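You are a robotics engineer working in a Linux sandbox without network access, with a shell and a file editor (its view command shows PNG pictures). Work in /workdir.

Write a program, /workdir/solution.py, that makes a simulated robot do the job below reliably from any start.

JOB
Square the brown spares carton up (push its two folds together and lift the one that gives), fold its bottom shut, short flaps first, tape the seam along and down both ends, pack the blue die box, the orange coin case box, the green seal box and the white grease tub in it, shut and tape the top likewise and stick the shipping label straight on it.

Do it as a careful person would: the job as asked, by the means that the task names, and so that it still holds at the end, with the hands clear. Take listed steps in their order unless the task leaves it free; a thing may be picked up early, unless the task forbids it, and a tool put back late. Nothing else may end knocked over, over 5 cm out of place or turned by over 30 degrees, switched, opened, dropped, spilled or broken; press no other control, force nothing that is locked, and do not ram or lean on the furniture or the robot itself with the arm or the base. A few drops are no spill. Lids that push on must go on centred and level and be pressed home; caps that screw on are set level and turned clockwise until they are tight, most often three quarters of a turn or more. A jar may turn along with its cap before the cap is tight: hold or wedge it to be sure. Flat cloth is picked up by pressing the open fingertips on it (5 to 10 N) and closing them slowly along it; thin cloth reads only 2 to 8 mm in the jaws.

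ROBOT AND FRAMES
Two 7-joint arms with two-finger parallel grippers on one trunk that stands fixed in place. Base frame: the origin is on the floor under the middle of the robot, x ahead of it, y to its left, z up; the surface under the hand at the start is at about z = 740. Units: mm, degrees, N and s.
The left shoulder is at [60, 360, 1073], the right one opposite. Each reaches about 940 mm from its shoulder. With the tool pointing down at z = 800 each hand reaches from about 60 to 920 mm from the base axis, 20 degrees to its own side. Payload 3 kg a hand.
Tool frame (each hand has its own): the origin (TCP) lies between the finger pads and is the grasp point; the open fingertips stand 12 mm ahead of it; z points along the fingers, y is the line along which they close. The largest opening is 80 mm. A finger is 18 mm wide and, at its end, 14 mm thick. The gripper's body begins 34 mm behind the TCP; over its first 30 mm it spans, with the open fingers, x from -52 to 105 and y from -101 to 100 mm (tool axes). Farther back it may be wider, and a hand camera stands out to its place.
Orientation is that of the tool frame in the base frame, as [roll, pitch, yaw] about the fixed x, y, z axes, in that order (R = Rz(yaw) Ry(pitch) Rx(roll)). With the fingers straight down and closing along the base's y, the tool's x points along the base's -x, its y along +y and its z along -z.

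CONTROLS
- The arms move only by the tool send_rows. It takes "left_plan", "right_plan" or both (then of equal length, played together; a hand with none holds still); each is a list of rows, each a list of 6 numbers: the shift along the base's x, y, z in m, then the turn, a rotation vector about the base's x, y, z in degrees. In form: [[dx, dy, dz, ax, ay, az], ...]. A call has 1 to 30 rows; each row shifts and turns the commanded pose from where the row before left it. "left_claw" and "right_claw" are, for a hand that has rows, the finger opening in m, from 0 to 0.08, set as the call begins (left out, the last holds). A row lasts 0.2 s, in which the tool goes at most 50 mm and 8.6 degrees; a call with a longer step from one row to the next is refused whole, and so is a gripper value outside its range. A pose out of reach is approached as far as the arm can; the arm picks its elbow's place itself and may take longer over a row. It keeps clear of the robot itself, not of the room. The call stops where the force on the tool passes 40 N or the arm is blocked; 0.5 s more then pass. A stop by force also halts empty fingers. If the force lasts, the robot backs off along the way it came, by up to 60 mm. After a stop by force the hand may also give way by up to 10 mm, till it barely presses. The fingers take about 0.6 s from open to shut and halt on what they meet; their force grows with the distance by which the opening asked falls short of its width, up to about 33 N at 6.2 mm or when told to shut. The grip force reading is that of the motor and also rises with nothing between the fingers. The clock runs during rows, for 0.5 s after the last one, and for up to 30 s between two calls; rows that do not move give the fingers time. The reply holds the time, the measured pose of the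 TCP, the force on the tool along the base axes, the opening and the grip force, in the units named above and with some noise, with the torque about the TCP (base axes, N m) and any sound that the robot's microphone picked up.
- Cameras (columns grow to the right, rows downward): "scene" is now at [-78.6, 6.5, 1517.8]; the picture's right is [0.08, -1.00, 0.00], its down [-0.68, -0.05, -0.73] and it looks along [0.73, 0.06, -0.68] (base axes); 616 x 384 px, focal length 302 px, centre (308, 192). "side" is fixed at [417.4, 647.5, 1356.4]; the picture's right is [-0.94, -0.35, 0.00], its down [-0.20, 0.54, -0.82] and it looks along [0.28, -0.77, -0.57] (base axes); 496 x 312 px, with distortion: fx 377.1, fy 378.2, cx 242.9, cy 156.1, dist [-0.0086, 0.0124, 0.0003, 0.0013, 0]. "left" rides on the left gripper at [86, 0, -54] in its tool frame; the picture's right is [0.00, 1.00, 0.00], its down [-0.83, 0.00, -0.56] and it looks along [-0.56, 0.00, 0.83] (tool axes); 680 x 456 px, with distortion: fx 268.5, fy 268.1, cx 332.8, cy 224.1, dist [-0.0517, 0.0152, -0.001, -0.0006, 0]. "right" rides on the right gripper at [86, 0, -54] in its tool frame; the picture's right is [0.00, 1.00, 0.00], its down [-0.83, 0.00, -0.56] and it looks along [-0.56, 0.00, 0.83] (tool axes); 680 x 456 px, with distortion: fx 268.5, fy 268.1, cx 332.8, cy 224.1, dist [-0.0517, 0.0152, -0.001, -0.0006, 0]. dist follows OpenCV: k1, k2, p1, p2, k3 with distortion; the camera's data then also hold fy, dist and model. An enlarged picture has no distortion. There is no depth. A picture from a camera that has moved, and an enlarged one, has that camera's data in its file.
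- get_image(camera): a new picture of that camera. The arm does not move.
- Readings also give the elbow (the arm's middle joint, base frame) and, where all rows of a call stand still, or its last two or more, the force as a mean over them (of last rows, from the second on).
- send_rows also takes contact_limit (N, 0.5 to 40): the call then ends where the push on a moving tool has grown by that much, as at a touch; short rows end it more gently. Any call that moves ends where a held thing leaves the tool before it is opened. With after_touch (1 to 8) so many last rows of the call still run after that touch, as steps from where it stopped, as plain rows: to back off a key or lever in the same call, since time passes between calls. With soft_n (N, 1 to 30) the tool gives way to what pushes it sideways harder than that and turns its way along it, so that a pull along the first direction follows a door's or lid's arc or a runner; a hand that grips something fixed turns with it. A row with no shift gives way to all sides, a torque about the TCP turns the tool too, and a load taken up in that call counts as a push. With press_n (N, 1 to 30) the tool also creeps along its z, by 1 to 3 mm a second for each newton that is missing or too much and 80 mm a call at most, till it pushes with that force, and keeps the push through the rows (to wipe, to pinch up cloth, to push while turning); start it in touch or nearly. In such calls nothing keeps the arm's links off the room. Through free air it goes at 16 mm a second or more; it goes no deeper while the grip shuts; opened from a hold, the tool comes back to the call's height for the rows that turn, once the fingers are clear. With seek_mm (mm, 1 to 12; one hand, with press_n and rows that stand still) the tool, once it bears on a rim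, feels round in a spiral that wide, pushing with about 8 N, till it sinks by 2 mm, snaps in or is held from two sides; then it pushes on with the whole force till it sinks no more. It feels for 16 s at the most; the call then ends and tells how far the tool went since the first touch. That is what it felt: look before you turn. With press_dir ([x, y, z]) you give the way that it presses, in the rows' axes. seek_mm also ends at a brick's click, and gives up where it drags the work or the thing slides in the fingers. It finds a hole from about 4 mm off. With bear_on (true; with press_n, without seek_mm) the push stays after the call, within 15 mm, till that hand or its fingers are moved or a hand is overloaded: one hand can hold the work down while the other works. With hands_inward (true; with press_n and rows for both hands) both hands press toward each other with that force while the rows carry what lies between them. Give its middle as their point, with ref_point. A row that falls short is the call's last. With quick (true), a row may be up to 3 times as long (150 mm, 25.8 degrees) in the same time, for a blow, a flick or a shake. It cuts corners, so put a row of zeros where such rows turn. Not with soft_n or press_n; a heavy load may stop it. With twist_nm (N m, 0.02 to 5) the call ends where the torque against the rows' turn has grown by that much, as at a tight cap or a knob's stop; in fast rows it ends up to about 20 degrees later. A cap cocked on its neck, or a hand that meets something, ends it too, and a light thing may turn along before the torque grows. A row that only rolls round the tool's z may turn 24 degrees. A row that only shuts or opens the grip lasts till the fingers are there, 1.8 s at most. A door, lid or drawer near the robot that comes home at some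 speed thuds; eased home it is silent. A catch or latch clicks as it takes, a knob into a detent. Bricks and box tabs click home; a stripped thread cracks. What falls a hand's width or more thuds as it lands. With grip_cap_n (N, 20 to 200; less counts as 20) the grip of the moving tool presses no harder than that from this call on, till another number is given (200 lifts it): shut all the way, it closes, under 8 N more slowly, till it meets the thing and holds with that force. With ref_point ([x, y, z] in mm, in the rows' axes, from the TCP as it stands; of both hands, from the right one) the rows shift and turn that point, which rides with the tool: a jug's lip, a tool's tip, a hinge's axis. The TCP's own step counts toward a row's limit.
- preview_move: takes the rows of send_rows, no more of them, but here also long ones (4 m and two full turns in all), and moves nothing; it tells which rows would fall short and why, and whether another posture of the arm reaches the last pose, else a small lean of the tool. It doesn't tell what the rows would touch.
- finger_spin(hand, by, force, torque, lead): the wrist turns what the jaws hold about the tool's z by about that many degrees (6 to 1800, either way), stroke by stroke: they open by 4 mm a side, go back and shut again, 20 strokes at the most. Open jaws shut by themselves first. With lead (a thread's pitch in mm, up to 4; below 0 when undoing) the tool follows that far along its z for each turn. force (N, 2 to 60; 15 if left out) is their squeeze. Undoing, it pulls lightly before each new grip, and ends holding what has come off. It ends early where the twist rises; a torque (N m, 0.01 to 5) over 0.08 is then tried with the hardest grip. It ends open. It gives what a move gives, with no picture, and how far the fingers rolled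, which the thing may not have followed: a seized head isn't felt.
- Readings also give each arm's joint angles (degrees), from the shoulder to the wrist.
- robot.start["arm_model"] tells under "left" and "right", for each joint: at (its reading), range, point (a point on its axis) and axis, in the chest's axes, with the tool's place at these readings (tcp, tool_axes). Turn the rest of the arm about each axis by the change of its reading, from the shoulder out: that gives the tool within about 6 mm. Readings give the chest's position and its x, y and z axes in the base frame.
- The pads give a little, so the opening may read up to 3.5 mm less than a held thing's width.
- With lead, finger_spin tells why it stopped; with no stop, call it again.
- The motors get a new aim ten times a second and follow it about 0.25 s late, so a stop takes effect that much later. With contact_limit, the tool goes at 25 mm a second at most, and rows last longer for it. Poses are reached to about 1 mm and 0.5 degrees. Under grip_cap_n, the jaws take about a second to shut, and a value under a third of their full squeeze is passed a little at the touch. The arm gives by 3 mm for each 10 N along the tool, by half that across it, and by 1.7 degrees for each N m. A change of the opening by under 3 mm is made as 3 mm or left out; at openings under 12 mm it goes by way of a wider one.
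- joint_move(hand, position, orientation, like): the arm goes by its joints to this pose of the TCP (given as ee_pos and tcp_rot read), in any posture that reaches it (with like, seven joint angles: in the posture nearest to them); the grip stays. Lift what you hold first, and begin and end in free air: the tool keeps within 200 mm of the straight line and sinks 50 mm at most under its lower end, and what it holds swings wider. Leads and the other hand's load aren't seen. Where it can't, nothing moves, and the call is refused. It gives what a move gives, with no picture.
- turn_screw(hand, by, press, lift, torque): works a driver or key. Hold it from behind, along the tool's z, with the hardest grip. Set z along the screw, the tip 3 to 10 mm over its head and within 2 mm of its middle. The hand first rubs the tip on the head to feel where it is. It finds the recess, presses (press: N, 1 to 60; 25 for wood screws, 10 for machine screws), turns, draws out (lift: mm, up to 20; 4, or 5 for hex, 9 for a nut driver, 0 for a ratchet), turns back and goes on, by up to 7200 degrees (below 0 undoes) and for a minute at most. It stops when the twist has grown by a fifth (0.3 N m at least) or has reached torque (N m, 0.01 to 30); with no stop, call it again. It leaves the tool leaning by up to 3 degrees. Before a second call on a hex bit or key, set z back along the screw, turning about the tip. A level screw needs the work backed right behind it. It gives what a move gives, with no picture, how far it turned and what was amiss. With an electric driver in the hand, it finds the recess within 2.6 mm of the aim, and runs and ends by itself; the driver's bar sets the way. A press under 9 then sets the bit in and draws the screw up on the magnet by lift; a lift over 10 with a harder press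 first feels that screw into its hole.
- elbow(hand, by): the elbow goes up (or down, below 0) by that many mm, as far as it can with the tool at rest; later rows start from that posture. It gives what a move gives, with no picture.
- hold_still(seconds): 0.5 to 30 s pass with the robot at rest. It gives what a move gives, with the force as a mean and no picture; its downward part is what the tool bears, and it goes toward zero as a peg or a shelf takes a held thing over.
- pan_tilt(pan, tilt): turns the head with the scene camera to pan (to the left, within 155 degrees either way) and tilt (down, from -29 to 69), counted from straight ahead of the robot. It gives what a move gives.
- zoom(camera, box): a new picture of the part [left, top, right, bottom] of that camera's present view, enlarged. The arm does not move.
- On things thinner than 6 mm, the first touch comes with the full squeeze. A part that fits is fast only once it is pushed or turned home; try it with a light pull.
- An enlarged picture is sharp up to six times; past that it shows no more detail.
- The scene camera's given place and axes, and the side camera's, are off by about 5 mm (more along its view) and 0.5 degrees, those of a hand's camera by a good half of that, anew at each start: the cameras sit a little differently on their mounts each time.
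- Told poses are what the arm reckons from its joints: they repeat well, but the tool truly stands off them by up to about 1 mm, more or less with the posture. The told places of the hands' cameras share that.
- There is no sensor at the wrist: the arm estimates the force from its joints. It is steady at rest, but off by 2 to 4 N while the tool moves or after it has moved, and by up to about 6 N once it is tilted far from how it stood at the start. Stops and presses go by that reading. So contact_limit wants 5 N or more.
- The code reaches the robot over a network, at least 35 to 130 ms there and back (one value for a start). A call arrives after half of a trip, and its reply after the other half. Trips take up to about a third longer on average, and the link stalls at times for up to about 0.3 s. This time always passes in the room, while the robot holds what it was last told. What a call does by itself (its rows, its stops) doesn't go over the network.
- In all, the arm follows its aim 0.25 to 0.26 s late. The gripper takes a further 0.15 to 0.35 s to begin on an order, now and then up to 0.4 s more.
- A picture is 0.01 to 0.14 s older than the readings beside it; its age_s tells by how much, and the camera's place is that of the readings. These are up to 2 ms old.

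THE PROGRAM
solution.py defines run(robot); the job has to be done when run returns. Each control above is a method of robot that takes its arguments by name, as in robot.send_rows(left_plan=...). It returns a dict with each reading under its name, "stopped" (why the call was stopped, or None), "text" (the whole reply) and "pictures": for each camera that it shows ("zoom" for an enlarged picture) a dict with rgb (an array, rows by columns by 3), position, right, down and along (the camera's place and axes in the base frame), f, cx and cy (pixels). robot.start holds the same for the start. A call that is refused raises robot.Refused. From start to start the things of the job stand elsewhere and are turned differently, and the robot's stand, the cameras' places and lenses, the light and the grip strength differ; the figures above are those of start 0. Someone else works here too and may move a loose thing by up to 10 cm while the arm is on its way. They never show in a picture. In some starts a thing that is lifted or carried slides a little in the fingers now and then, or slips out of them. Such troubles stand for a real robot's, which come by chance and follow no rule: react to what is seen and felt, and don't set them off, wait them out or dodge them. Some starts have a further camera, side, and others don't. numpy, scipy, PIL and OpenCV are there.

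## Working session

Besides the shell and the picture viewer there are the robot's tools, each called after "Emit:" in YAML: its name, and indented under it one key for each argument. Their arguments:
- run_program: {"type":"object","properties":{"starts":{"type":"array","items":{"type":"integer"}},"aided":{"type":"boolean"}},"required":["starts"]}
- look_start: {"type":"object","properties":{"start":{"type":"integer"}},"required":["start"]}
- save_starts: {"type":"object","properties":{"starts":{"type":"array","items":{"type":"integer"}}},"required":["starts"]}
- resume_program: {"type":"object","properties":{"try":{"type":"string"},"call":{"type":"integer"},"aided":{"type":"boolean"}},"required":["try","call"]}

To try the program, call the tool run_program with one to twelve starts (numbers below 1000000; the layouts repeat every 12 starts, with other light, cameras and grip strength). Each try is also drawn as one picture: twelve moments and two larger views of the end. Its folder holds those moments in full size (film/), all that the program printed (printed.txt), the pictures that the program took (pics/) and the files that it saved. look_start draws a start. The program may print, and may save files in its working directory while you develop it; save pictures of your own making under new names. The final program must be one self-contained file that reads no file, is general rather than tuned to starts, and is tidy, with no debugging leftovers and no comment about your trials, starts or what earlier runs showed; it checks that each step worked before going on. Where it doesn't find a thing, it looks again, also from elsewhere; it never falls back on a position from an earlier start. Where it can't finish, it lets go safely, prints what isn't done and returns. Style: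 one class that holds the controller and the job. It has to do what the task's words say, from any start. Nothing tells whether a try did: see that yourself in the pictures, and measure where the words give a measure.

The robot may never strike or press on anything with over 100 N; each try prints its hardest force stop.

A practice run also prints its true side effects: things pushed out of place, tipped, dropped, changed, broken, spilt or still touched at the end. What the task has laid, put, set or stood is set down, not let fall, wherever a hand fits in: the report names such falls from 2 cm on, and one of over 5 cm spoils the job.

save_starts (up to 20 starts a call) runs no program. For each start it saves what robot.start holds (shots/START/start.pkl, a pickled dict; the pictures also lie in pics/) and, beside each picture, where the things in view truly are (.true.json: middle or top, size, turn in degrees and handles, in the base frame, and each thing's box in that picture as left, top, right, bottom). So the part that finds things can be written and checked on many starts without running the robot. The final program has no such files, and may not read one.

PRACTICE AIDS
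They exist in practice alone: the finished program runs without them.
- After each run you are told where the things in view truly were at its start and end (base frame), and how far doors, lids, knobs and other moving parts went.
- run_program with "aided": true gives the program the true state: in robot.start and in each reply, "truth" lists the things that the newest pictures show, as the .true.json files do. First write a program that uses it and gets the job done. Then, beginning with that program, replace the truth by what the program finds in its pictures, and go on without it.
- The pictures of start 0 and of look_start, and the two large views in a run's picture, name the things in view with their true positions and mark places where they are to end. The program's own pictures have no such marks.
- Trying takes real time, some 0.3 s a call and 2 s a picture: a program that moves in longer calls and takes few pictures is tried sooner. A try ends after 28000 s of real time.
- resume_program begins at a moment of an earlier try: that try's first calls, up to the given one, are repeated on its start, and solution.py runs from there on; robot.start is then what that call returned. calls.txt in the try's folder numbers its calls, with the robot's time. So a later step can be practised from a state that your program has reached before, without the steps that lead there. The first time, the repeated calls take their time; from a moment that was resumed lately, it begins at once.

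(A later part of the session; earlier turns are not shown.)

View /tmp/m.png

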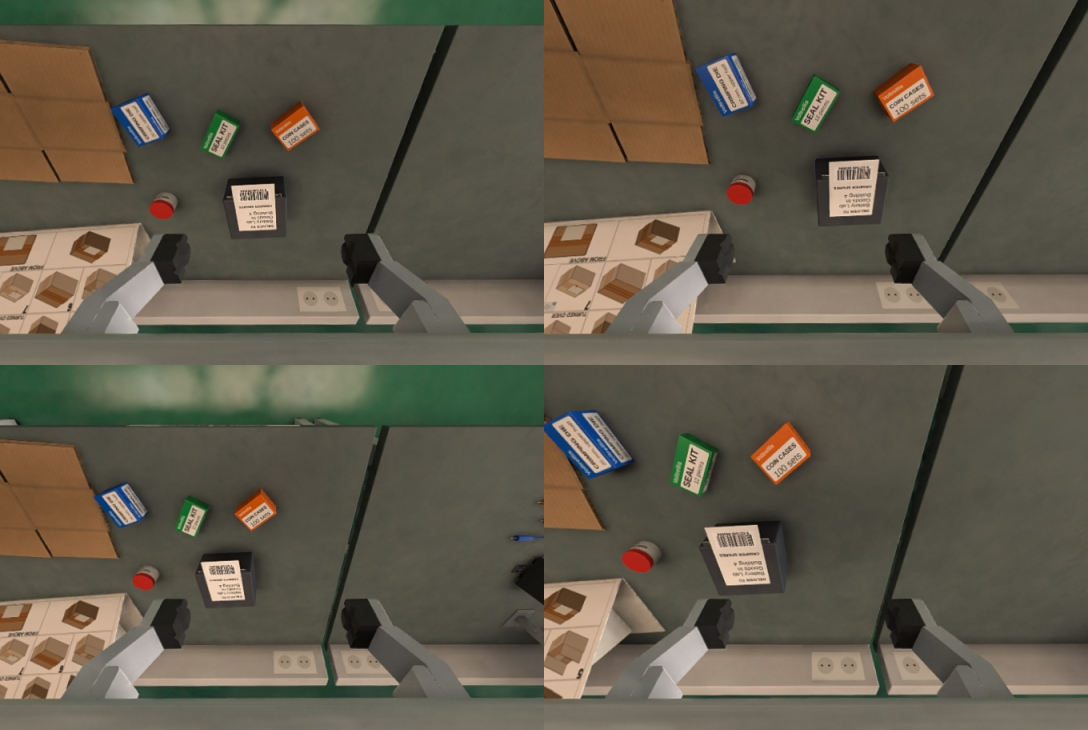

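```bash
cd /workdir; ls; ls runs | tail -15; cat runs/095_start114/printed.txt; tail -60 runs/095_start114/calls.txt | cut -c1-220
```

```text
dev
pics
runs
shots
solution.py
start0
v2
094_start97
094_start98
094_start99
095_start105
095_start106
095_start107
095_start108
095_start109
095_start110
095_start111
095_start112
095_start113
095_start114
095_start115
095_start116
The seal box has slipped out of the hand.
The seal box has slipped out of the hand.
The tape gun has slipped out of the hand.
The tape gun has slipped out of the hand.
Stopped because cannot take the tape gun. Not done: tape the top; stick the label on
462 972.5 s send_rows
463 972.6 s get_image
464 974.8 s send_rows
465 975.0 s get_image
466 977.9 s send_rows
467 979.3 s send_rows
468 982.7 s send_rows
469 987.0 s send_rows
470 991.2 s send_rows
471 992.8 s send_rows
472 994.6 s send_rows
473 994.8 s get_image
474 996.8 s send_rows
475 997.0 s get_image
476 999.1 s send_rows
477 999.3 s get_image
478 1002.0 s send_rows
479 1003.5 s send_rows
480 1006.7 s send_rows
481 1010.9 s send_rows
482 1015.1 s send_rows
483 1016.8 s send_rows
484 1018.7 s send_rows
485 1018.9 s get_image
486 1021.0 s send_rows
487 1021.1 s get_image
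488 1023.4 s send_rows
489 1023.6 s get_image
490 1026.4 s send_rows
491 1027.9 s send_rows
492 1031.0 s send_rows
493 1035.2 s send_rows
494 1039.6 s send_rows
495 1041.2 s send_rows
496 1043.1 s send_rows
497 1043.2 s get_image
498 1045.5 s send_rows
499 1045.6 s get_image
500 1047.8 s send_rows
501 1047.9 s get_image
502 1050.9 s send_rows
503 1052.3 s send_rows
504 1055.5 s send_rows
505 1059.8 s send_rows
506 1064.0 s send_rows
507 1065.6 s send_rows
508 1067.5 s send_rows
509 1067.6 s get_image
510 1070.0 s send_rows
511 1070.1 s get_image
512 1072.4 s send_rows
513 1072.5 s get_image
514 1075.4 s send_rows
515 1076.9 s send_rows
516 1080.2 s send_rows
517 1084.5 s send_rows
518 1088.7 s send_rows
519 1090.5 s send_rows
520 1093.7 s send_rows
521 1098.7 s joint_move
```

```bash
cd /workdir/v2; cat c_eyes.py
```

```text
    # ------------------------------------------------------------------ eyes

    def look(self, hand):
        """A picture of a hand's camera: its place, and its colours as logarithms relative to the table's."""
        picture = self.call('get_image', camera=hand)['pictures'][hand]
        axes = np.column_stack([picture['right'], picture['down'], picture['along']])
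        focal, centre = vec(picture['f'], picture.get('fy', picture['f'])), vec(picture['cx'], picture['cy'])
        lens = np.array([[focal[0], 0, centre[0]], [0, focal[1], centre[1]], [0, 0, 1]])
        rgb = cv2.undistort(np.asarray(picture['rgb'], np.float32), lens, vec(*picture.get('dist', [0] * 5)))
        logs = np.log(cv2.GaussianBlur(rgb, (0, 0), 0.7) + 6)
        tones = logs[..., 0] - logs[..., 1], logs[..., 2] - logs[..., 1], logs.mean(axis=2)
        view = SimpleNamespace(origin=picture['position'] + axes @ self.mount[hand], axes=axes, focal=focal,
                               centre=centre, rgb=rgb, light=tones[2], hand=self.pose(hand))
        point, rotation = view.hand
        gap = self.opening(hand) / 2
        finger = np.vstack([block((-11, 11), (gap - 1, gap + 16), (12,)), block((-13, 13), (gap + 2, gap + 28), (-34,))])
        parts = [finger, finger * (1, -1, 1), block((-22, 22), (-100, 100), (-33, -40))]
        view.open = silhouette(view, [part @ rotation.T + point for part in parts]) == 0
        grid = block(range(600, 950, 8), range(-650, 450, 8), (TABLE,))
        values = np.column_stack([sample(view, tone, grid) for tone in tones])
        grey = values[np.abs(values[:, :2] - self.table_tone[hand][:2]).max(axis=1) < 0.16]
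        if len(grey) > 300:
            self.table_tone[hand] = np.median(grey, axis=0)
        view.red, view.blue, view.light = (tone - np.float32(base) for tone, base in zip(tones, self.table_tone[hand]))
        return view

    def calibrate(self, hand, view):
        """Finds how the camera sits on its mount, from the outlines of the black pads of the open fingers."""
        point, rotation = view.hand
        slopes = [cv2.Sobel(cv2.GaussianBlur(view.light, (0, 0), 1), -1, *order) / 8 for order in ((1, 0), (0, 1))]
        outline = np.array([(9, 0.5, 9.2), (9, 9.8, 9.2), (9, 9.8, -5.8), (-9, 9.8, -5.8), (-9, 1, -5.8)])
        outline[:, 1] += self.opening(hand) / 2
        expected, found, reach = [], [], 40
        for side in (1, -1):
            corners = project(view, outline * (1, side, 1) @ rotation.T + point)
            votes = 0
            for first, last in zip(corners, corners[1:]):
                outward = side * unit(last - first)[::-1] * (1, -1)
                contrast = np.clip(slopes[0] * outward[0] + slopes[1] * outward[1], -0.12, 0.12).astype(np.float32)
                for pixel in np.linspace(first, last, 14)[1:-1]:
                    votes = votes + cv2.getRectSubPix(contrast, (2 * reach + 1,) * 2, tuple(map(float, pixel)))
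            peak = np.unravel_index(np.argmax(cv2.GaussianBlur(votes, (0, 0), 0.8)), votes.shape)
            expected.append(corners.mean(axis=0) - view.centre)
            found.append(expected[-1] + peak[::-1] - reach)
        depth = (rotation @ outline.mean(axis=0) + point - view.origin) @ view.axes[:, 2]
        true_depth = depth * (expected[0] - expected[1])[0] / (found[0] - found[1])[0]
        aside = (np.mean(expected, axis=0) * depth - np.mean(found, axis=0) * true_depth) / view.focal
        offset = vec(*aside, depth - true_depth)
        if abs((found[0] - found[1])[1]) > 6 or np.abs(offset).max() > 15:
            return None
        self.mount[hand] = offset
        return offset

    @staticmethod
    def edge_in(view):
        """Where the table's front edge passes the work place, or None."""
        xs, ys = np.arange(440, 700.0), np.arange(WORK_Y - 500, WORK_Y + 200, 10.0)
        grid = block(xs, ys, (TABLE,)).reshape(len(xs), len(ys), 3)
        table = cv2.blur(np.nan_to_num(sample(view, evidence(view, 'table'), grid)), (1, 15))
        step = table[16:] - table[:-16]

        def strength(row, slope):
            rows = np.clip(row + np.round(slope * (ys - WORK_Y)).astype(int), 0, len(step) - 1)
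            return step[rows, range(len(ys))].mean()

        best, row = max((strength(row, slope), row) for row in range(len(step)) for slope in np.linspace(-0.1, 0.1, 21))
        return xs[row + 8] if best > 0.6 else None

    @staticmethod
    def search(views, seeds, materials, shape, yaws, least, within, scatter=0):
        """Fits the shape to the materials, on a patch of the material seeds: (grade, x, y, yaw), grade 0 if none."""
        maps = [filled(np.maximum(filled(evidence(view, seeds), seeds in GOODS), evidence(view, *materials))) * view.open
                for view in views]
        middles = [part.mean(axis=0) for part in shape]
        offsets = block((0, -scatter, scatter), (0, -scatter, scatter), (0,)) if scatter else [np.zeros(3)]
        points = [point for point in blobs(views[0], evidence(views[0], seeds), TABLE + middles[0][2], least) if within(point)]
        results = [(0, 0, 0, 0)]
        for point in points[:3]:
            starts = [(*(point + offset - turn(Z, yaw) @ middle)[:2], yaw) for yaw in yaws for middle in middles for offset in offsets]
            start = max(starts, key=lambda start: covered(views, maps, placed(shape, *start)))
            values, grade = fit(views, maps, lambda *place: placed(shape, *place), start, (8, 8, 8))
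            parts = placed(shape, *values)
            if (covered(views, [evidence(view, seeds) > 0 for view in views], parts) > 40
                    and all(covered(views, maps, [part]) > 40 for part in parts)):
                results.append((grade, *values))
        return max(results)

    def find(self, what, hand, spots, finder):
        """Looks down from each of the spots in turn (None: from where the hand is) till finder has a result."""
        for spot in spots:
            if spot is not None:
                self.swing(hand, spot, 180, claw=80)
            result = finder(self.look(hand))
            if result is not None:
                return result
        raise RuntimeError(f'cannot find the {what}')

    def survey(self):
        """Calibrates the hands' cameras and finds the table's edge, the label, the carton and the goods."""
        spots = {hand: [vec(650 + dx, WORK_Y + 280 * side + dy, TABLE + 320 + dz)
                        for dx, dy, dz in ((0, 0, 0), (60, -90 * side, -20), (-50, 70 * side, 30), (70, 90 * side, -40))]
                 for hand, side in HANDS.items()}
        self.move({hand: [(at_height(self.aim[hand][0], TABLE + 320), None), (spots[hand][0], DOWN)] for hand in HANDS},
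                  claws=dict.fromkeys(HANDS, 80), rest=2)
        for hand in HANDS:
            spots[hand][0] = None
            self.find('pads of the fingers', hand, spots[hand], lambda view: self.calibrate(hand, view))
        self.edge = self.find('edge of the table', 'right', spots['right'], self.edge_in)
        self.see_flat(spots['right'])
        self.carton_block = 75, (376, 252, 12)
        self.overview = self.look('left')
        self.label = self.find('label', 'left', spots['left'], self.label_in)
        for colour in GOODS:
            self.see_goods(colour, spots['left'])

    def on_table(self, point, margin=0):
        return self.edge - 10 - margin < point[0] < self.edge + 420 + margin

    def see_flat(self, spots):
        def finder(view):
            grade, *place = self.search([view], 'card', ['card'], FLAT, range(-150, -29, 10), 20000, self.on_table)
            return place if grade > 0.85 else None

        x, y, self.yaw = self.find('flat carton', 'right', spots, finder)
        self.mid = vec(x, y, TABLE)

    def label_in(self, view):
        """The point on the label's middle line where its stiff end begins, and the way that it points."""
        grade, x, y, yaw = self.search([view], 'white', ['white'], label(LABEL_HEIGHT), range(-60, 61, 15), 3000,
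                                       lambda point: self.on_table(point) and -200 < point[1] < 450)
        way = heading(wrap(yaw, 180))
        return (vec(x, y, LABEL_HEIGHT) - LABEL_FOLD * way, way) if grade > 0.8 else None

    def watch(self, height):
        """Takes both hands to either side of the carton, above height, and returns their views."""
        self.home(*HANDS, claw=80, then={hand: at_height(self.mid + vec(-20, 185 * side, 0), height + 85)
                                         for hand, side in HANDS.items()})
        return [self.look(hand) for hand in HANDS]

    def see_carton(self, height, shape, extras=(), steps=()):
        """Fits shape(*extras) to the card that is seen from above height; moves mid and yaw and returns the extras.

        Without a good fit it looks again from higher up, and then takes the best fair one; None if there is none.
        """
        offsets = (0, 0, 0), (0, 70, 25), (0, -70, -25), (70, 0, -25), (-70, 0, 25), (0, 0, 60), (0, 0, -60)
        best, best_grade = None, 0.68
        for lift, offset in itertools.product((0, 70), offsets):
            if offset == offsets[0]:
                views = self.watch(height + lift)
                maps = [filled(evidence(view, 'card', 'tape')) * view.open for view in views]
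            start = *(vec(*self.mid[:2], self.yaw) + offset), *extras
            values, grade = fit(views, maps, lambda x, y, yaw, *more: placed(shape(*more), x, y, yaw), start, (12, 12, 5, *steps))
            if grade > best_grade:
                best, best_grade = values, grade
            if grade > 0.8:
                break
        self.last = best_grade
        if best is None:
            return None
        self.mid, self.yaw = vec(*best[:2], TABLE), self.yaw + wrap(best[2] - self.yaw, 180)
        return list(best[3:])

    def see_standing(self, rim, short=0, long=0):
        """Measures the standing carton and the angles of its long flaps; its flaps must be about as given."""
        height = rim + FLAP * cos(short if abs(long) > 45 else 0)
        if long == 90:
            angles = self.see_carton(height, lambda: standing(rim, 90, 90, 90))
        else:
            angles = self.see_carton(height, lambda *angles: standing(rim, short, *angles), (long, long, 0), (8, 8, 6))
        self.need(angles is not None, 'the carton does not stand as it should')
        self.flaps = angles[:2]
        self.carton_block = 0, (LENGTH + 8, WIDTH + 8, rim - TABLE + FLAP * cos(short))

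    def handle_in_hand(self):
        """Measures how far the gun has pivoted and slid along the fingers; False if its handle is not where it should be.

        A handle that has pivoted right up to the camera darkens the top of the picture, the farther the closer it is.
        One that has slid lengthwise hides the roll, which should show just beyond its end.
        """
        view = self.look('right')
        point, rotation = view.hand
        band = slice(int(view.centre[0]) - 16, int(view.centre[0]) + 16)
        red, blue = (np.median(tone[:, band], axis=1) for tone in (view.red, view.blue))
        middle = np.log(view.rgb[:410, band, 0].mean(axis=1) + 6)
        dark_rows = np.argmax(middle[6:] - middle[:-6]) + 3
        dark = dark_rows > 150 and middle[dark_rows + 2] - middle[:dark_rows - 3].mean() > 1.2
        lit = max(300, dark * (dark_rows + 5))
        by_its_head = self.gun_flipped or np.sum(blue[370:] < np.median(blue[lit:max(340, lit + 10)]) - 0.35) > 5
        if dark:
            self.gun_droop, self.gun_shift[2] = np.interp(dark_rows, [170, 295, 360], [13.2, 18.2, 18.7]), 1.5
            return by_its_head
        slope = np.gradient(cv2.GaussianBlur(view.rgb[..., 0] - view.rgb[..., 1], (0, 0), 1), axis=1)
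        rows, edges = np.linspace(10, 280, 46), []
        for side in (1, -1):
            sharpness = np.sqrt(np.maximum(side * slope, 0))
            ends = view.centre[0] - side * vec(135, 75)
            for reach, step in ((95, 1.5), (2, 0.2)):
                options = ends + block(span(-reach, reach, step), span(-reach, reach, step) * 0.6, (0,))[:, :2]
                columns = np.linspace(*options.T, len(rows)).T
                scores = map_coordinates(sharpness, [np.broadcast_to(rows, columns.shape), columns], order=1).mean(axis=1)
                ends = options[np.argmax(scores)]
            edges.append(ends)
        rays = [view.axes @ np.append((vec(column, row) - view.centre) / view.focal, 1)
                for column, row in zip(np.mean(edges, axis=0), rows[[0, -1]])]
        depths = HANDLE_WIDTH * view.focal[0] / (edges[1] - edges[0])
        x, _, z = ((view.origin + rays * depths[:, None] - point) @ rotation).T
        line = np.polyfit(x, z, 1)
        droop, depth = -np.degrees(np.arctan(line[0])), line[1] + 13.5
        sound = np.percentile(red[10:200], 15) > 0.2 and -10 < droop < 20 and abs(depth) < 14
        self.gun_droop, self.gun_shift[2] = (droop, depth) if sound else (15, 0)
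        return sound and by_its_head
```

```bash
cd /workdir/v2; cat e_tape.py
```

```text
    # ------------------------------------------------------------------ taping

    def gun_in(self, view):
        """The gun's grip point and heading, and whether it lies on its wrong side; None if the view doesn't show it."""
        for flipped, materials, shape in ((False, ['red'], GUN), (True, ['red', 'tape'], FLIPPED_GUN)):
            grade, x, y, yaw = self.search([view], 'red', materials, shape, range(-180, 180, 6), 600,
                                           lambda point: self.on_table(point, 40))
            self.last = grade
            if grade > 0.6:
                return vec(x, y, GUN_HEIGHT), wrap(yaw), flipped
        return None

    def gun_on_edge(self, view):
        """A point near the top of the roll and the gun's heading, if the view shows the gun standing on its roll."""
        grade, x, y, yaw = max(self.search([view], 'red', ['red', 'tape'], standing_gun(pitch), range(-180, 180, 10), 600,
                                           lambda point: self.on_table(point, 120)) for pitch in (-20, -6, 8))
        self.last = grade
        return (vec(x, y, TABLE + 88), wrap(yaw)) if grade > 0.65 else None

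    def tip_gun(self, point, yaw):
        """Takes a gun that stands on its roll to the free part of the table, and leans it over onto its plate."""
        poses = [SimpleNamespace(point=point, camera=yaw + turned, tilt=tilt, roll=0)
                 for tilt in (0, 12, -12, 24, -24) for turned in (180, 540, 0, 360)
                 if self.reaches('right', point, yaw + turned, tilt, stretch=716)]
        self.need(poses, 'the tape gun stands out of reach')
        self.hover_over_gun(poses[0], 60, 80)
        self.go('right', (point, None, 5), contact_limit=10, rest=1)
        if self.grip('right', 0, grip_cap_n=200) > 40:
            point, rotation = self.aim['right']
            self.gun_near = at_height(GUN_ROOM, point[2] + 3)
            foot = at_height(self.gun_near, TABLE + 3) + 28 * heading(yaw - 90)
            leans = [turn(heading(yaw), angle) for angle in (0, 16, 32, 48)]
            self.go('right', (point + 5 * Z + self.off_carton(point) / 2, None),
                    *[(foot + lean @ (self.gun_near - foot), lean @ rotation) for lean in leans], step=15, spin=4, rest=1)
        self.grip('right', 80)
        self.shift('right', -70 * self.aim['right'][1][:, 2], step=10)
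        self.rise('right', TABLE + 200)

    def see_gun(self, near, from_here=True):
        """The point at which the gun is gripped and the way that it points, looked for around near."""
        for _ in range(4):
            above = vec(min(near[0] - 40, 720), min(near[1], WORK_Y - 230), TABLE + 185)
            offsets = (0, 0, 0), (-60, -110, 100), (-60, 110, 100), (0, -200, 100)
            spots = [None] * from_here + [above + vec(*offset) for offset in offsets]
            try:
                self.gun_near, yaw, self.gun_flipped = self.find('tape gun', 'right', spots, self.gun_in)
                return self.gun_near, yaw
            except RuntimeError:
                self.tip_gun(*self.find('tape gun', 'right', spots, self.gun_on_edge))
                near = self.gun_near
        raise RuntimeError('the tape gun does not lie flat')

    def gun_hub(self, point, yaw):
        """The top of the gun's roll."""
        return at_height(point, TABLE) + turn(Z, yaw) @ (GUN_HUB * (1, -1 if self.gun_flipped else 1, 1))

    def off_carton(self, point):
        """The shift that takes a gun at point far enough to the right of the carton to turn it."""
        return -max(0, (point - self.mid) @ self.across + 370) * self.across * (0.5, 1, 1)

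    def hover_over_gun(self, pose, height, claw):
        if self.aim['right'][0][2] > TABLE + 120 or abs(self.camera_heading('right') - pose.camera) > 30:
            self.rise('right', TABLE + 200)
            self.swing('right', at_height(pose.point, TABLE + 200), pose.camera, pose.tilt, pose.roll, claw=claw)
        return self.swing('right', pose.point + height * Z, pose.camera, pose.tilt, pose.roll, claw=claw)

    def gun_grasp(self, point, yaw):
        """The grasp of the handle, close to the head, or None. If the wrist needs it, the hand is backwards."""
        grip = point + self.gun_flipped * (3 * Z - 26 * heading(yaw))
        for turned, tilt in ((180, 0), (540, 0), (180, -7), (360, 0)):
            if self.reaches('right', grip, yaw + turned, tilt, stretch=716) and self.has_room(None, grip, yaw + turned, tilt, 52):
                return SimpleNamespace(point=grip, camera=yaw + turned, tilt=tilt, roll=0, backwards=turned == 360)
        return None

    def grip_gun(self, point, yaw):
        """Closes the right hand on the gun's handle and returns the grasp; None after a miss or if there is none."""
        steady = False
        for _ in range(4):
            grasp = self.gun_grasp(point, yaw)
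            if grasp is None:
                self.slide_gun(self.gun_hub(point, yaw))
                return None
            self.hover_over_gun(grasp, *((45, 52) if steady else (60, 80)))
            if steady:
                break
            last, (point, yaw) = point, self.see_gun(point)
            steady = np.linalg.norm(point - last) < 15
            point = point + steady * heading(yaw) * ((last - point) @ heading(yaw)) / 2
        else:
            return None
        self.go('right', (grasp.point, None, 5), contact_limit=14, rest=1)
        if np.linalg.norm(self.pose('right')[0] - grasp.point) < 5 and 19 < self.grip('right', 0, grip_cap_n=200) < 25:
            return grasp
        self.grip('right', 52)
        self.rise('right', TABLE + 130)
        return None

    def slide_gun(self, hub):
        """Presses the shut fingertips on the gun's roll and slides it to where there is room to grip it."""
        target = at_height(GUN_ROOM, hub[2])
        touch = self.touch_for('right', None, np.array([hub, (hub + target + self.off_carton(hub)) / 2, target]), 716)
        self.need(touch, 'the tape gun lies out of reach')
        if self.hover_over_gun(touch, 40, 0):
            self.go('right', (touch.point - 10 * Z, None, 3), contact_limit=7)
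            z = self.pose('right')[0][2] - 2
            self.go('right', (at_height(touch.point, z), None, 1), *[(at_height(p, z), None, 10) for p in touch.way[1:]], rest=1)
            self.gun_near = target
        self.rise('right', TABLE + 200)

    def drag_gun_round(self, grasp):
        """Turns the gun on the table, from a backward grasp, till its handle points towards the robot."""
        start = grasp.point + 3 * Z
        self.gun_near = vec(self.edge + 120, -500, start[2])
        self.go('right', (start + self.off_carton(start), None), step=12)
        self.swing('right', self.gun_near, 310, step=12, spin=5)
        self.grip('right', 52)
        self.rise('right', TABLE + 200)

    def take_gun(self):
        """Finds the gun, grips it by its handle, close to its head, and brings it next to the carton."""
        for _ in range(8):
            point, yaw = self.see_gun(self.gun_near, False)
            self.gun_place = self.gun_place or (point, yaw)
            if self.gun_flipped or np.linalg.norm((point - self.aim['left'][0])[:2]) < 260:
                self.home('left')
            grasp = self.grip_gun(point, yaw)
            if grasp and grasp.backwards:
                self.drag_gun_round(grasp)
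            elif grasp:
                self.load, self.dropped = ('right', 'gun'), False
                self.gun_shift, self.gun_droop = np.zeros(3), 0.0
                lifted = at_height(grasp.point, GUN_HEIGHT + 30)
                self.go('right', (grasp.point + 20 * Z, None, 10), (lifted, None), (lifted + self.off_carton(lifted), None, 30))
                if self.holds_gun():
                    self.swing('right', vec(735, -480, GUN_HEIGHT + 40), 180)
                if self.holds_gun() and self.gun_flipped:
                    self.turn_gun_over()
                if self.holds_gun():
                    return
        raise RuntimeError('cannot take the tape gun')

    def turn_gun_over(self):
        """Hangs the gun from the left hand, which turns it half round by the end of its handle, and takes it back."""
        facing, grip = 60, vec(600, 0, TABLE + 415)
        level, back, end = frame(heading(facing), Z), -heading(facing), grip + (GUN_HANDLE - 13) * Z
        aside = grip + vec(60, -330, 0), level
        self.home('left')
        self.swing('left', end + vec(0, 220, 45), facing, claw=50)
        self.go('right', (vec(700, -450, TABLE + 300), DOWN), aside, rest=2)
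        if self.holds_gun() and self.handle_in_hand():
            tool = level @ turn(Y, -self.gun_droop)
            if self.go('right', (grip + 22 * Z - tool @ self.gun_shift, tool), rest=2):
                self.go('left', (end + 45 * Z, None), rest=1)
                if self.go('left', (end, None, 5), contact_limit=10, rest=1) and self.grip('left', 0) > 15:
                    self.grip('right', 52)
                    self.shift('right', 130 * back, step=20)
                    self.swing('left', end, facing + 180)
                    self.go('right', (grip + 50 * back, level), (grip + 2 * back, None, 6), rest=1)
                    self.grip('right', 0)
                    self.gun_shift, self.gun_droop, self.gun_flipped = np.zeros(3), 0.0, False
                self.grip('left', 50)
                self.go('left', (end + 45 * Z, None, 15), (end + vec(0, 220, 45), None))
            self.go('right', aside)
        self.home('left')

    def holds_gun(self):
        if self.load and (self.dropped or self.opening('right') < 12):
            print('The tape gun has slipped out of the hand.')
            self.load, self.dropped = None, False
            self.gun_near = self.pose('right')[0]
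            self.grip('right', 80)
        return self.load is not None

    def level_gun(self):
        """Brings the gun to the right of the carton, with the fingers down; by the arm's joints if its wrist locks."""
        level = vec(640, -450, TABLE + 300), DOWN
        if not self.go('right', level, rest=1) and self.holds_gun():
            self.go('right', (vec(560, -430, TABLE + 450), None))
            self.call('joint_move', hand='right', position=[620, -480, TABLE + 450], orientation=[180, 0, 180], like=POSTURE)
            self.settle('right')
            self.go('right', level, rest=1)

    def lay_gun(self, point, yaw):
        """Lays the gun down with its handle at point, unless it slips out on the way."""
        self.level_gun()
        if self.holds_gun():
            self.handle_in_hand()
            rotation = tilted(180 + yaw, 0) @ turn(Y, -self.gun_droop)
            point = point - rotation @ (self.gun_shift * Z)
            while not self.reaches('right', point, 180 + yaw, -self.gun_droop, stretch=718):
                point = point - 4 * X
            self.go('right', (point + 55 * Z, rotation))
        if self.holds_gun():
            self.lower('right', point)
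        if self.holds_gun():
            self.need(self.pose('right')[0][2] < point[2] + 45, 'the tape gun cannot be laid down')
            self.release('right')
            self.gun_near = point
            self.go('right', (point + 55 * Z, None, 20))

    def put_gun_back(self):
        """Lays the gun down where it was found, and looks whether it lies there."""
        for _ in range(4):
            self.lay_gun(*self.gun_place)
            point, yaw = self.see_gun(self.gun_near, False)
            middle, wanted = (p + 20 * heading(a) for p, a in ((point, yaw), self.gun_place))
            if np.linalg.norm(middle - wanted) < 35 and abs(wrap(yaw - self.gun_place[1])) < 18 and not self.gun_flipped:
                return
            self.take_gun()
        raise RuntimeError('the tape gun is not back in its place')

    def gun_pose(self, point, rake):
        """The hand's pose with the roller's middle at point and the handle rake above the way it rolls."""
        ahead = -self.along
        rotation = frame(np.cross(ahead, Z), cos(rake) * ahead + sin(rake) * Z)
        tool = rotation @ turn(Y, -self.gun_droop)
        return point - rotation @ ROLLER - tool @ self.gun_shift, tool

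    def roll(self, top, *stations, **options):
        """Takes the roller through stations (along the seam from its middle, above the top, rake).

        With a contact limit it has to be stopped on the way, and without one it has to get through.
        """
        path = [self.gun_pose(at_height(self.mid + self.along * u, top + z), rake) for u, z, rake in stations]
        arrived = self.go('right', *path, rest=2, **options)
        self.need(self.holds_gun(), 'the tape gun has slipped out')
        self.need(arrived != ('contact_limit' in options), 'the roller does not meet the carton where it should')

    def hold_beside_seam(self, top):
        """Moves the left hand from the seam to the rim of the left flap, out of the gun's way."""
        rotation = frame(-sin(35) * self.across - cos(35) * Z, self.across)
        point = at_height(self.mid - 30 * self.along + 64 * self.across, top + 5.5)
        self.go('left', (self.aim['left'][0] + 30 * Z - 20 * self.along, None, 10),
                (point + 120 * self.across - 80 * self.along + 50 * Z, rotation), rest=2)
        self.settle('left')
        self.go('left', (point + 20 * self.across + 30 * Z, rotation), (point + 14 * Z, None, 10), (point, None, 3), claw=80, rest=1)

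    def listen(self, stretch):
        """Notes the stretch as taped if tape has just been heard to run; returns whether it is taped."""
        if 'rip' in self.heard:
            self.taped.add(stretch)
        self.heard = ''
        return stretch in self.taped

    def tape_end(self, stretch, top, side, first, last, rake, least):
        """Rolls along the far (side 1) or near (side -1) end wall between two heights, harder till the tape runs."""
        wall = LENGTH / 2 + BOARD + ROLLER_RADIUS
        for push in (least, least + 5, least + 10):
            self.roll(top, (side * (wall + 8), first, rake), (side * (wall - push), first, rake), step=3)
            self.heard = ''
            self.roll(top, (side * (wall - push - 3), last, rake), step=4.5)
            if self.listen(stretch):
                return
            self.roll(top, (side * (wall + 8), last, rake), step=8)

    def touch_down(self, top, unloaded, holding):
        """Sets the roller on the far end of the top, and learns from the touch how far the gun has slid in the hand."""
        end, radius = LENGTH / 2 + BOARD, ROLLER_RADIUS
        self.roll(top, (end + 6, 0, 90), (end + 6, radius + 12, 90), (end - 6, radius + 12, 90), step=5)
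        self.roll(top, (end - 6, radius - 16, 90), step=1.5, contact_limit=6)
        expected, _ = self.gun_pose(at_height(self.mid + self.along * (end - 6), top + radius - 3), 90)
        self.gun_shift[0] -= (self.pose('right')[0] - expected)[2]
        self.go('left', holding, step=3)
        for _ in range(4):
            self.roll(top, (end - 12, radius - 3, 90), step=1.5)
            missing = 9 - (self.force('right') - unloaded)[2]
            if abs(missing) < 2:
                break
            self.gun_shift[0] += np.clip(missing / 2.7, -2.5, 2.5)

    def lay_tape(self, top):
        """Rolls the tape up the far end, along the seam and down the near end, and parts it.

        Notes in taped the stretches on which tape was heard to come off the gun. A gun that has drooped shows
        that the grip is slack: it is pushed farther at the far end, and held flatter at the near one.
        """
        end, radius = LENGTH / 2 + BOARD, ROLLER_RADIUS
        self.go('right', (vec(735, -470, TABLE + 135), DOWN), self.gun_pose(vec(715, -460, TABLE + 100), 90))
        self.need(self.holds_gun(), 'the tape gun has slipped out')
        self.go('right', self.gun_pose(at_height(self.mid + (end + 20) * self.along - 190 * self.across, top + 55), 90))
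        self.need(self.holds_gun(), 'the tape gun has slipped out')
        self.roll(top, (end + 35, 70, 90))
        self.settle('right')
        self.need(self.handle_in_hand(), 'the tape gun sits badly in the hand')
        holding, self.seam_hold = self.seam_hold, None
        self.go('left', holding, step=3)
        self.roll(top, (end + 26, 20, 90), (end + 24, -TAB, 90), step=20)
        unloaded, slack = self.force('right'), max(0, self.gun_droop)
        self.tape_end('far end', top, 1, -TAB, -10, 90, 9 + slack / 3)
        self.touch_down(top, unloaded, holding)
        self.heard = ''
        self.roll(top, (-8, radius - 3, 90), step=6)
        self.need('rip' in self.heard, 'no tape comes off the gun')
        self.listen('far half')
        self.hold_beside_seam(top)
        self.roll(top, *[(u, radius - np.interp(u, [-100, -8], [4.5, 3]), np.interp(u, [-100, -8], [40, 90]))
                         for u in span(-18, 8 - end, 10)], step=8, spin=3)
        self.listen('near half')
        rake = 26 - 0.6 * slack
        self.roll(top, (-end - 4, 9, 37), (-end - 16, 5, rake + 7), (-end - 19, -6, rake), step=3, spin=2.5)
        self.tape_end('near end', top, -1, -8, -TAB, rake, 9)
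        self.roll(top, (-end - 20, -TAB, 28), step=5)
        self.roll(top, (-end - 60, -52, 48), (-end - 110, -50, 70), (-end - 165, -30, 90), step=20, spin=6)
        self.roll(top, (-end - 150, 60, 90))

    def tape_seen(self, top):
        """Whether looks from both ends show the tape well down the end walls, and one or the other along the seam."""
        end, height = LENGTH / 2 + BOARD, top - TABLE
        self.go('left', (self.aim['left'][0] + 120 * self.across, None))
        seam, tabs = np.nan, []
        for side, beyond, above, camera, tilt in ((-1, 17, 125, 180, -15), (1, 50, 95, 350, 8)):
            spot = at_height(self.mid + side * (end + beyond) * self.along - 45 * self.across, top + above)
            self.swing('right', spot, camera + self.yaw, tilt)
            view = self.look('right')
            stretches = [cloud((10 - end, end - 10), (-10, 10), (height, height)),
                         cloud((side * end,) * 2, (-10, 10), (height - 38, height - 16))]
            on_top, tab = (sample(view, evidence(view, 'tape'), points) for points in placed(stretches, *self.mid[:2], self.yaw))
            seam = np.fmax(seam, on_top)
            tabs.append(tab)
        self.last = [np.mean(s > 0) for s in (seam, *tabs)], [np.mean(np.isfinite(s)) for s in (seam, *tabs)]
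        return all(np.sum(values > 0) >= 0.6 * np.sum(np.isfinite(values)) for values in (seam, *tabs))
```

```bash
cd /workdir/runs/095_start114; ls . pics | tail -60 | tr '\n' ' '; sed -n 395,465p calls.txt | tr '\n' ';'
```

```text
431_left.json 431_left.png 432_right.json 432_right.png 440_left.json 440_left.png 441_right.json 441_right.png 451_right.json 451_right.png 455_right.json 455_right.png 467_right.json 467_right.png 471_right.json 471_right.png 485_right.json 485_right.png 487_right.json 487_right.png 492_right.json 492_right.png 494_right.json 494_right.png 502_right.json 502_right.png 504_right.json 504_right.png 506_right.json 506_right.png 515_right.json 515_right.png 517_right.json 517_right.png 519_right.json 519_right.png 527_right.json 527_right.png 529_right.json 529_right.png 531_right.json 531_right.png 540_right.json 540_right.png 542_right.json 542_right.png 544_right.json 544_right.png 552_right.json 552_right.png 554_right.json 554_right.png 556_right.json 556_right.png 565_right.json 565_right.png 567_right.json 567_right.png 569_right.json 569_right.png 395 838.9 s send_rows;396 843.3 s send_rows;397 848.5 s send_rows;398 850.1 s send_rows;399 853.6 s send_rows;400 853.7 s get_image;401 855.0 s send_rows;402 856.5 s send_rows;403 858.1 s send_rows;404 858.2 s get_image;405 859.6 s send_rows;406 862.2 s send_rows;407 864.1 s send_rows;408 865.5 s send_rows;409 867.4 s send_rows;410 871.7 s send_rows;411 873.7 s send_rows;412 875.4 s send_rows;413 877.0 s send_rows;414 880.8 s send_rows;415 880.9 s get_image;416 882.3 s send_rows;417 885.1 s send_rows;418 886.8 s send_rows;419 886.9 s get_image;420 888.3 s send_rows;421 890.9 s send_rows;422 892.9 s send_rows;423 895.0 s send_rows;424 898.2 s send_rows;425 902.5 s send_rows;426 904.6 s send_rows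;427 906.6 s send_rows;428 909.4 s send_rows;429 911.0 s send_rows;430 912.6 s send_rows;431 916.9 s send_rows;432 917.0 s get_image;433 919.1 s send_rows;434 919.2 s get_image;435 921.8 s send_rows;436 923.0 s send_rows;437 924.5 s send_rows;438 926.3 s send_rows;439 926.4 s get_image;440 928.5 s send_rows;441 928.7 s get_image;442 931.4 s send_rows;443 932.9 s send_rows;444 934.1 s send_rows;445 938.6 s send_rows;446 943.0 s send_rows;447 944.4 s send_rows;448 946.0 s send_rows;449 946.2 s get_image;450 948.2 s send_rows;451 948.4 s get_image;452 950.5 s send_rows;453 950.6 s get_image;454 953.4 s send_rows;455 954.9 s send_rows;456 958.1 s send_rows;457 962.5 s send_rows;458 966.8 s send_rows;459 968.4 s send_rows;460 970.2 s send_rows;461 970.3 s get_image;462 972.5 s send_rows;463 972.6 s get_image;464 974.8 s send_rows;465 975.0 s get_image;
```

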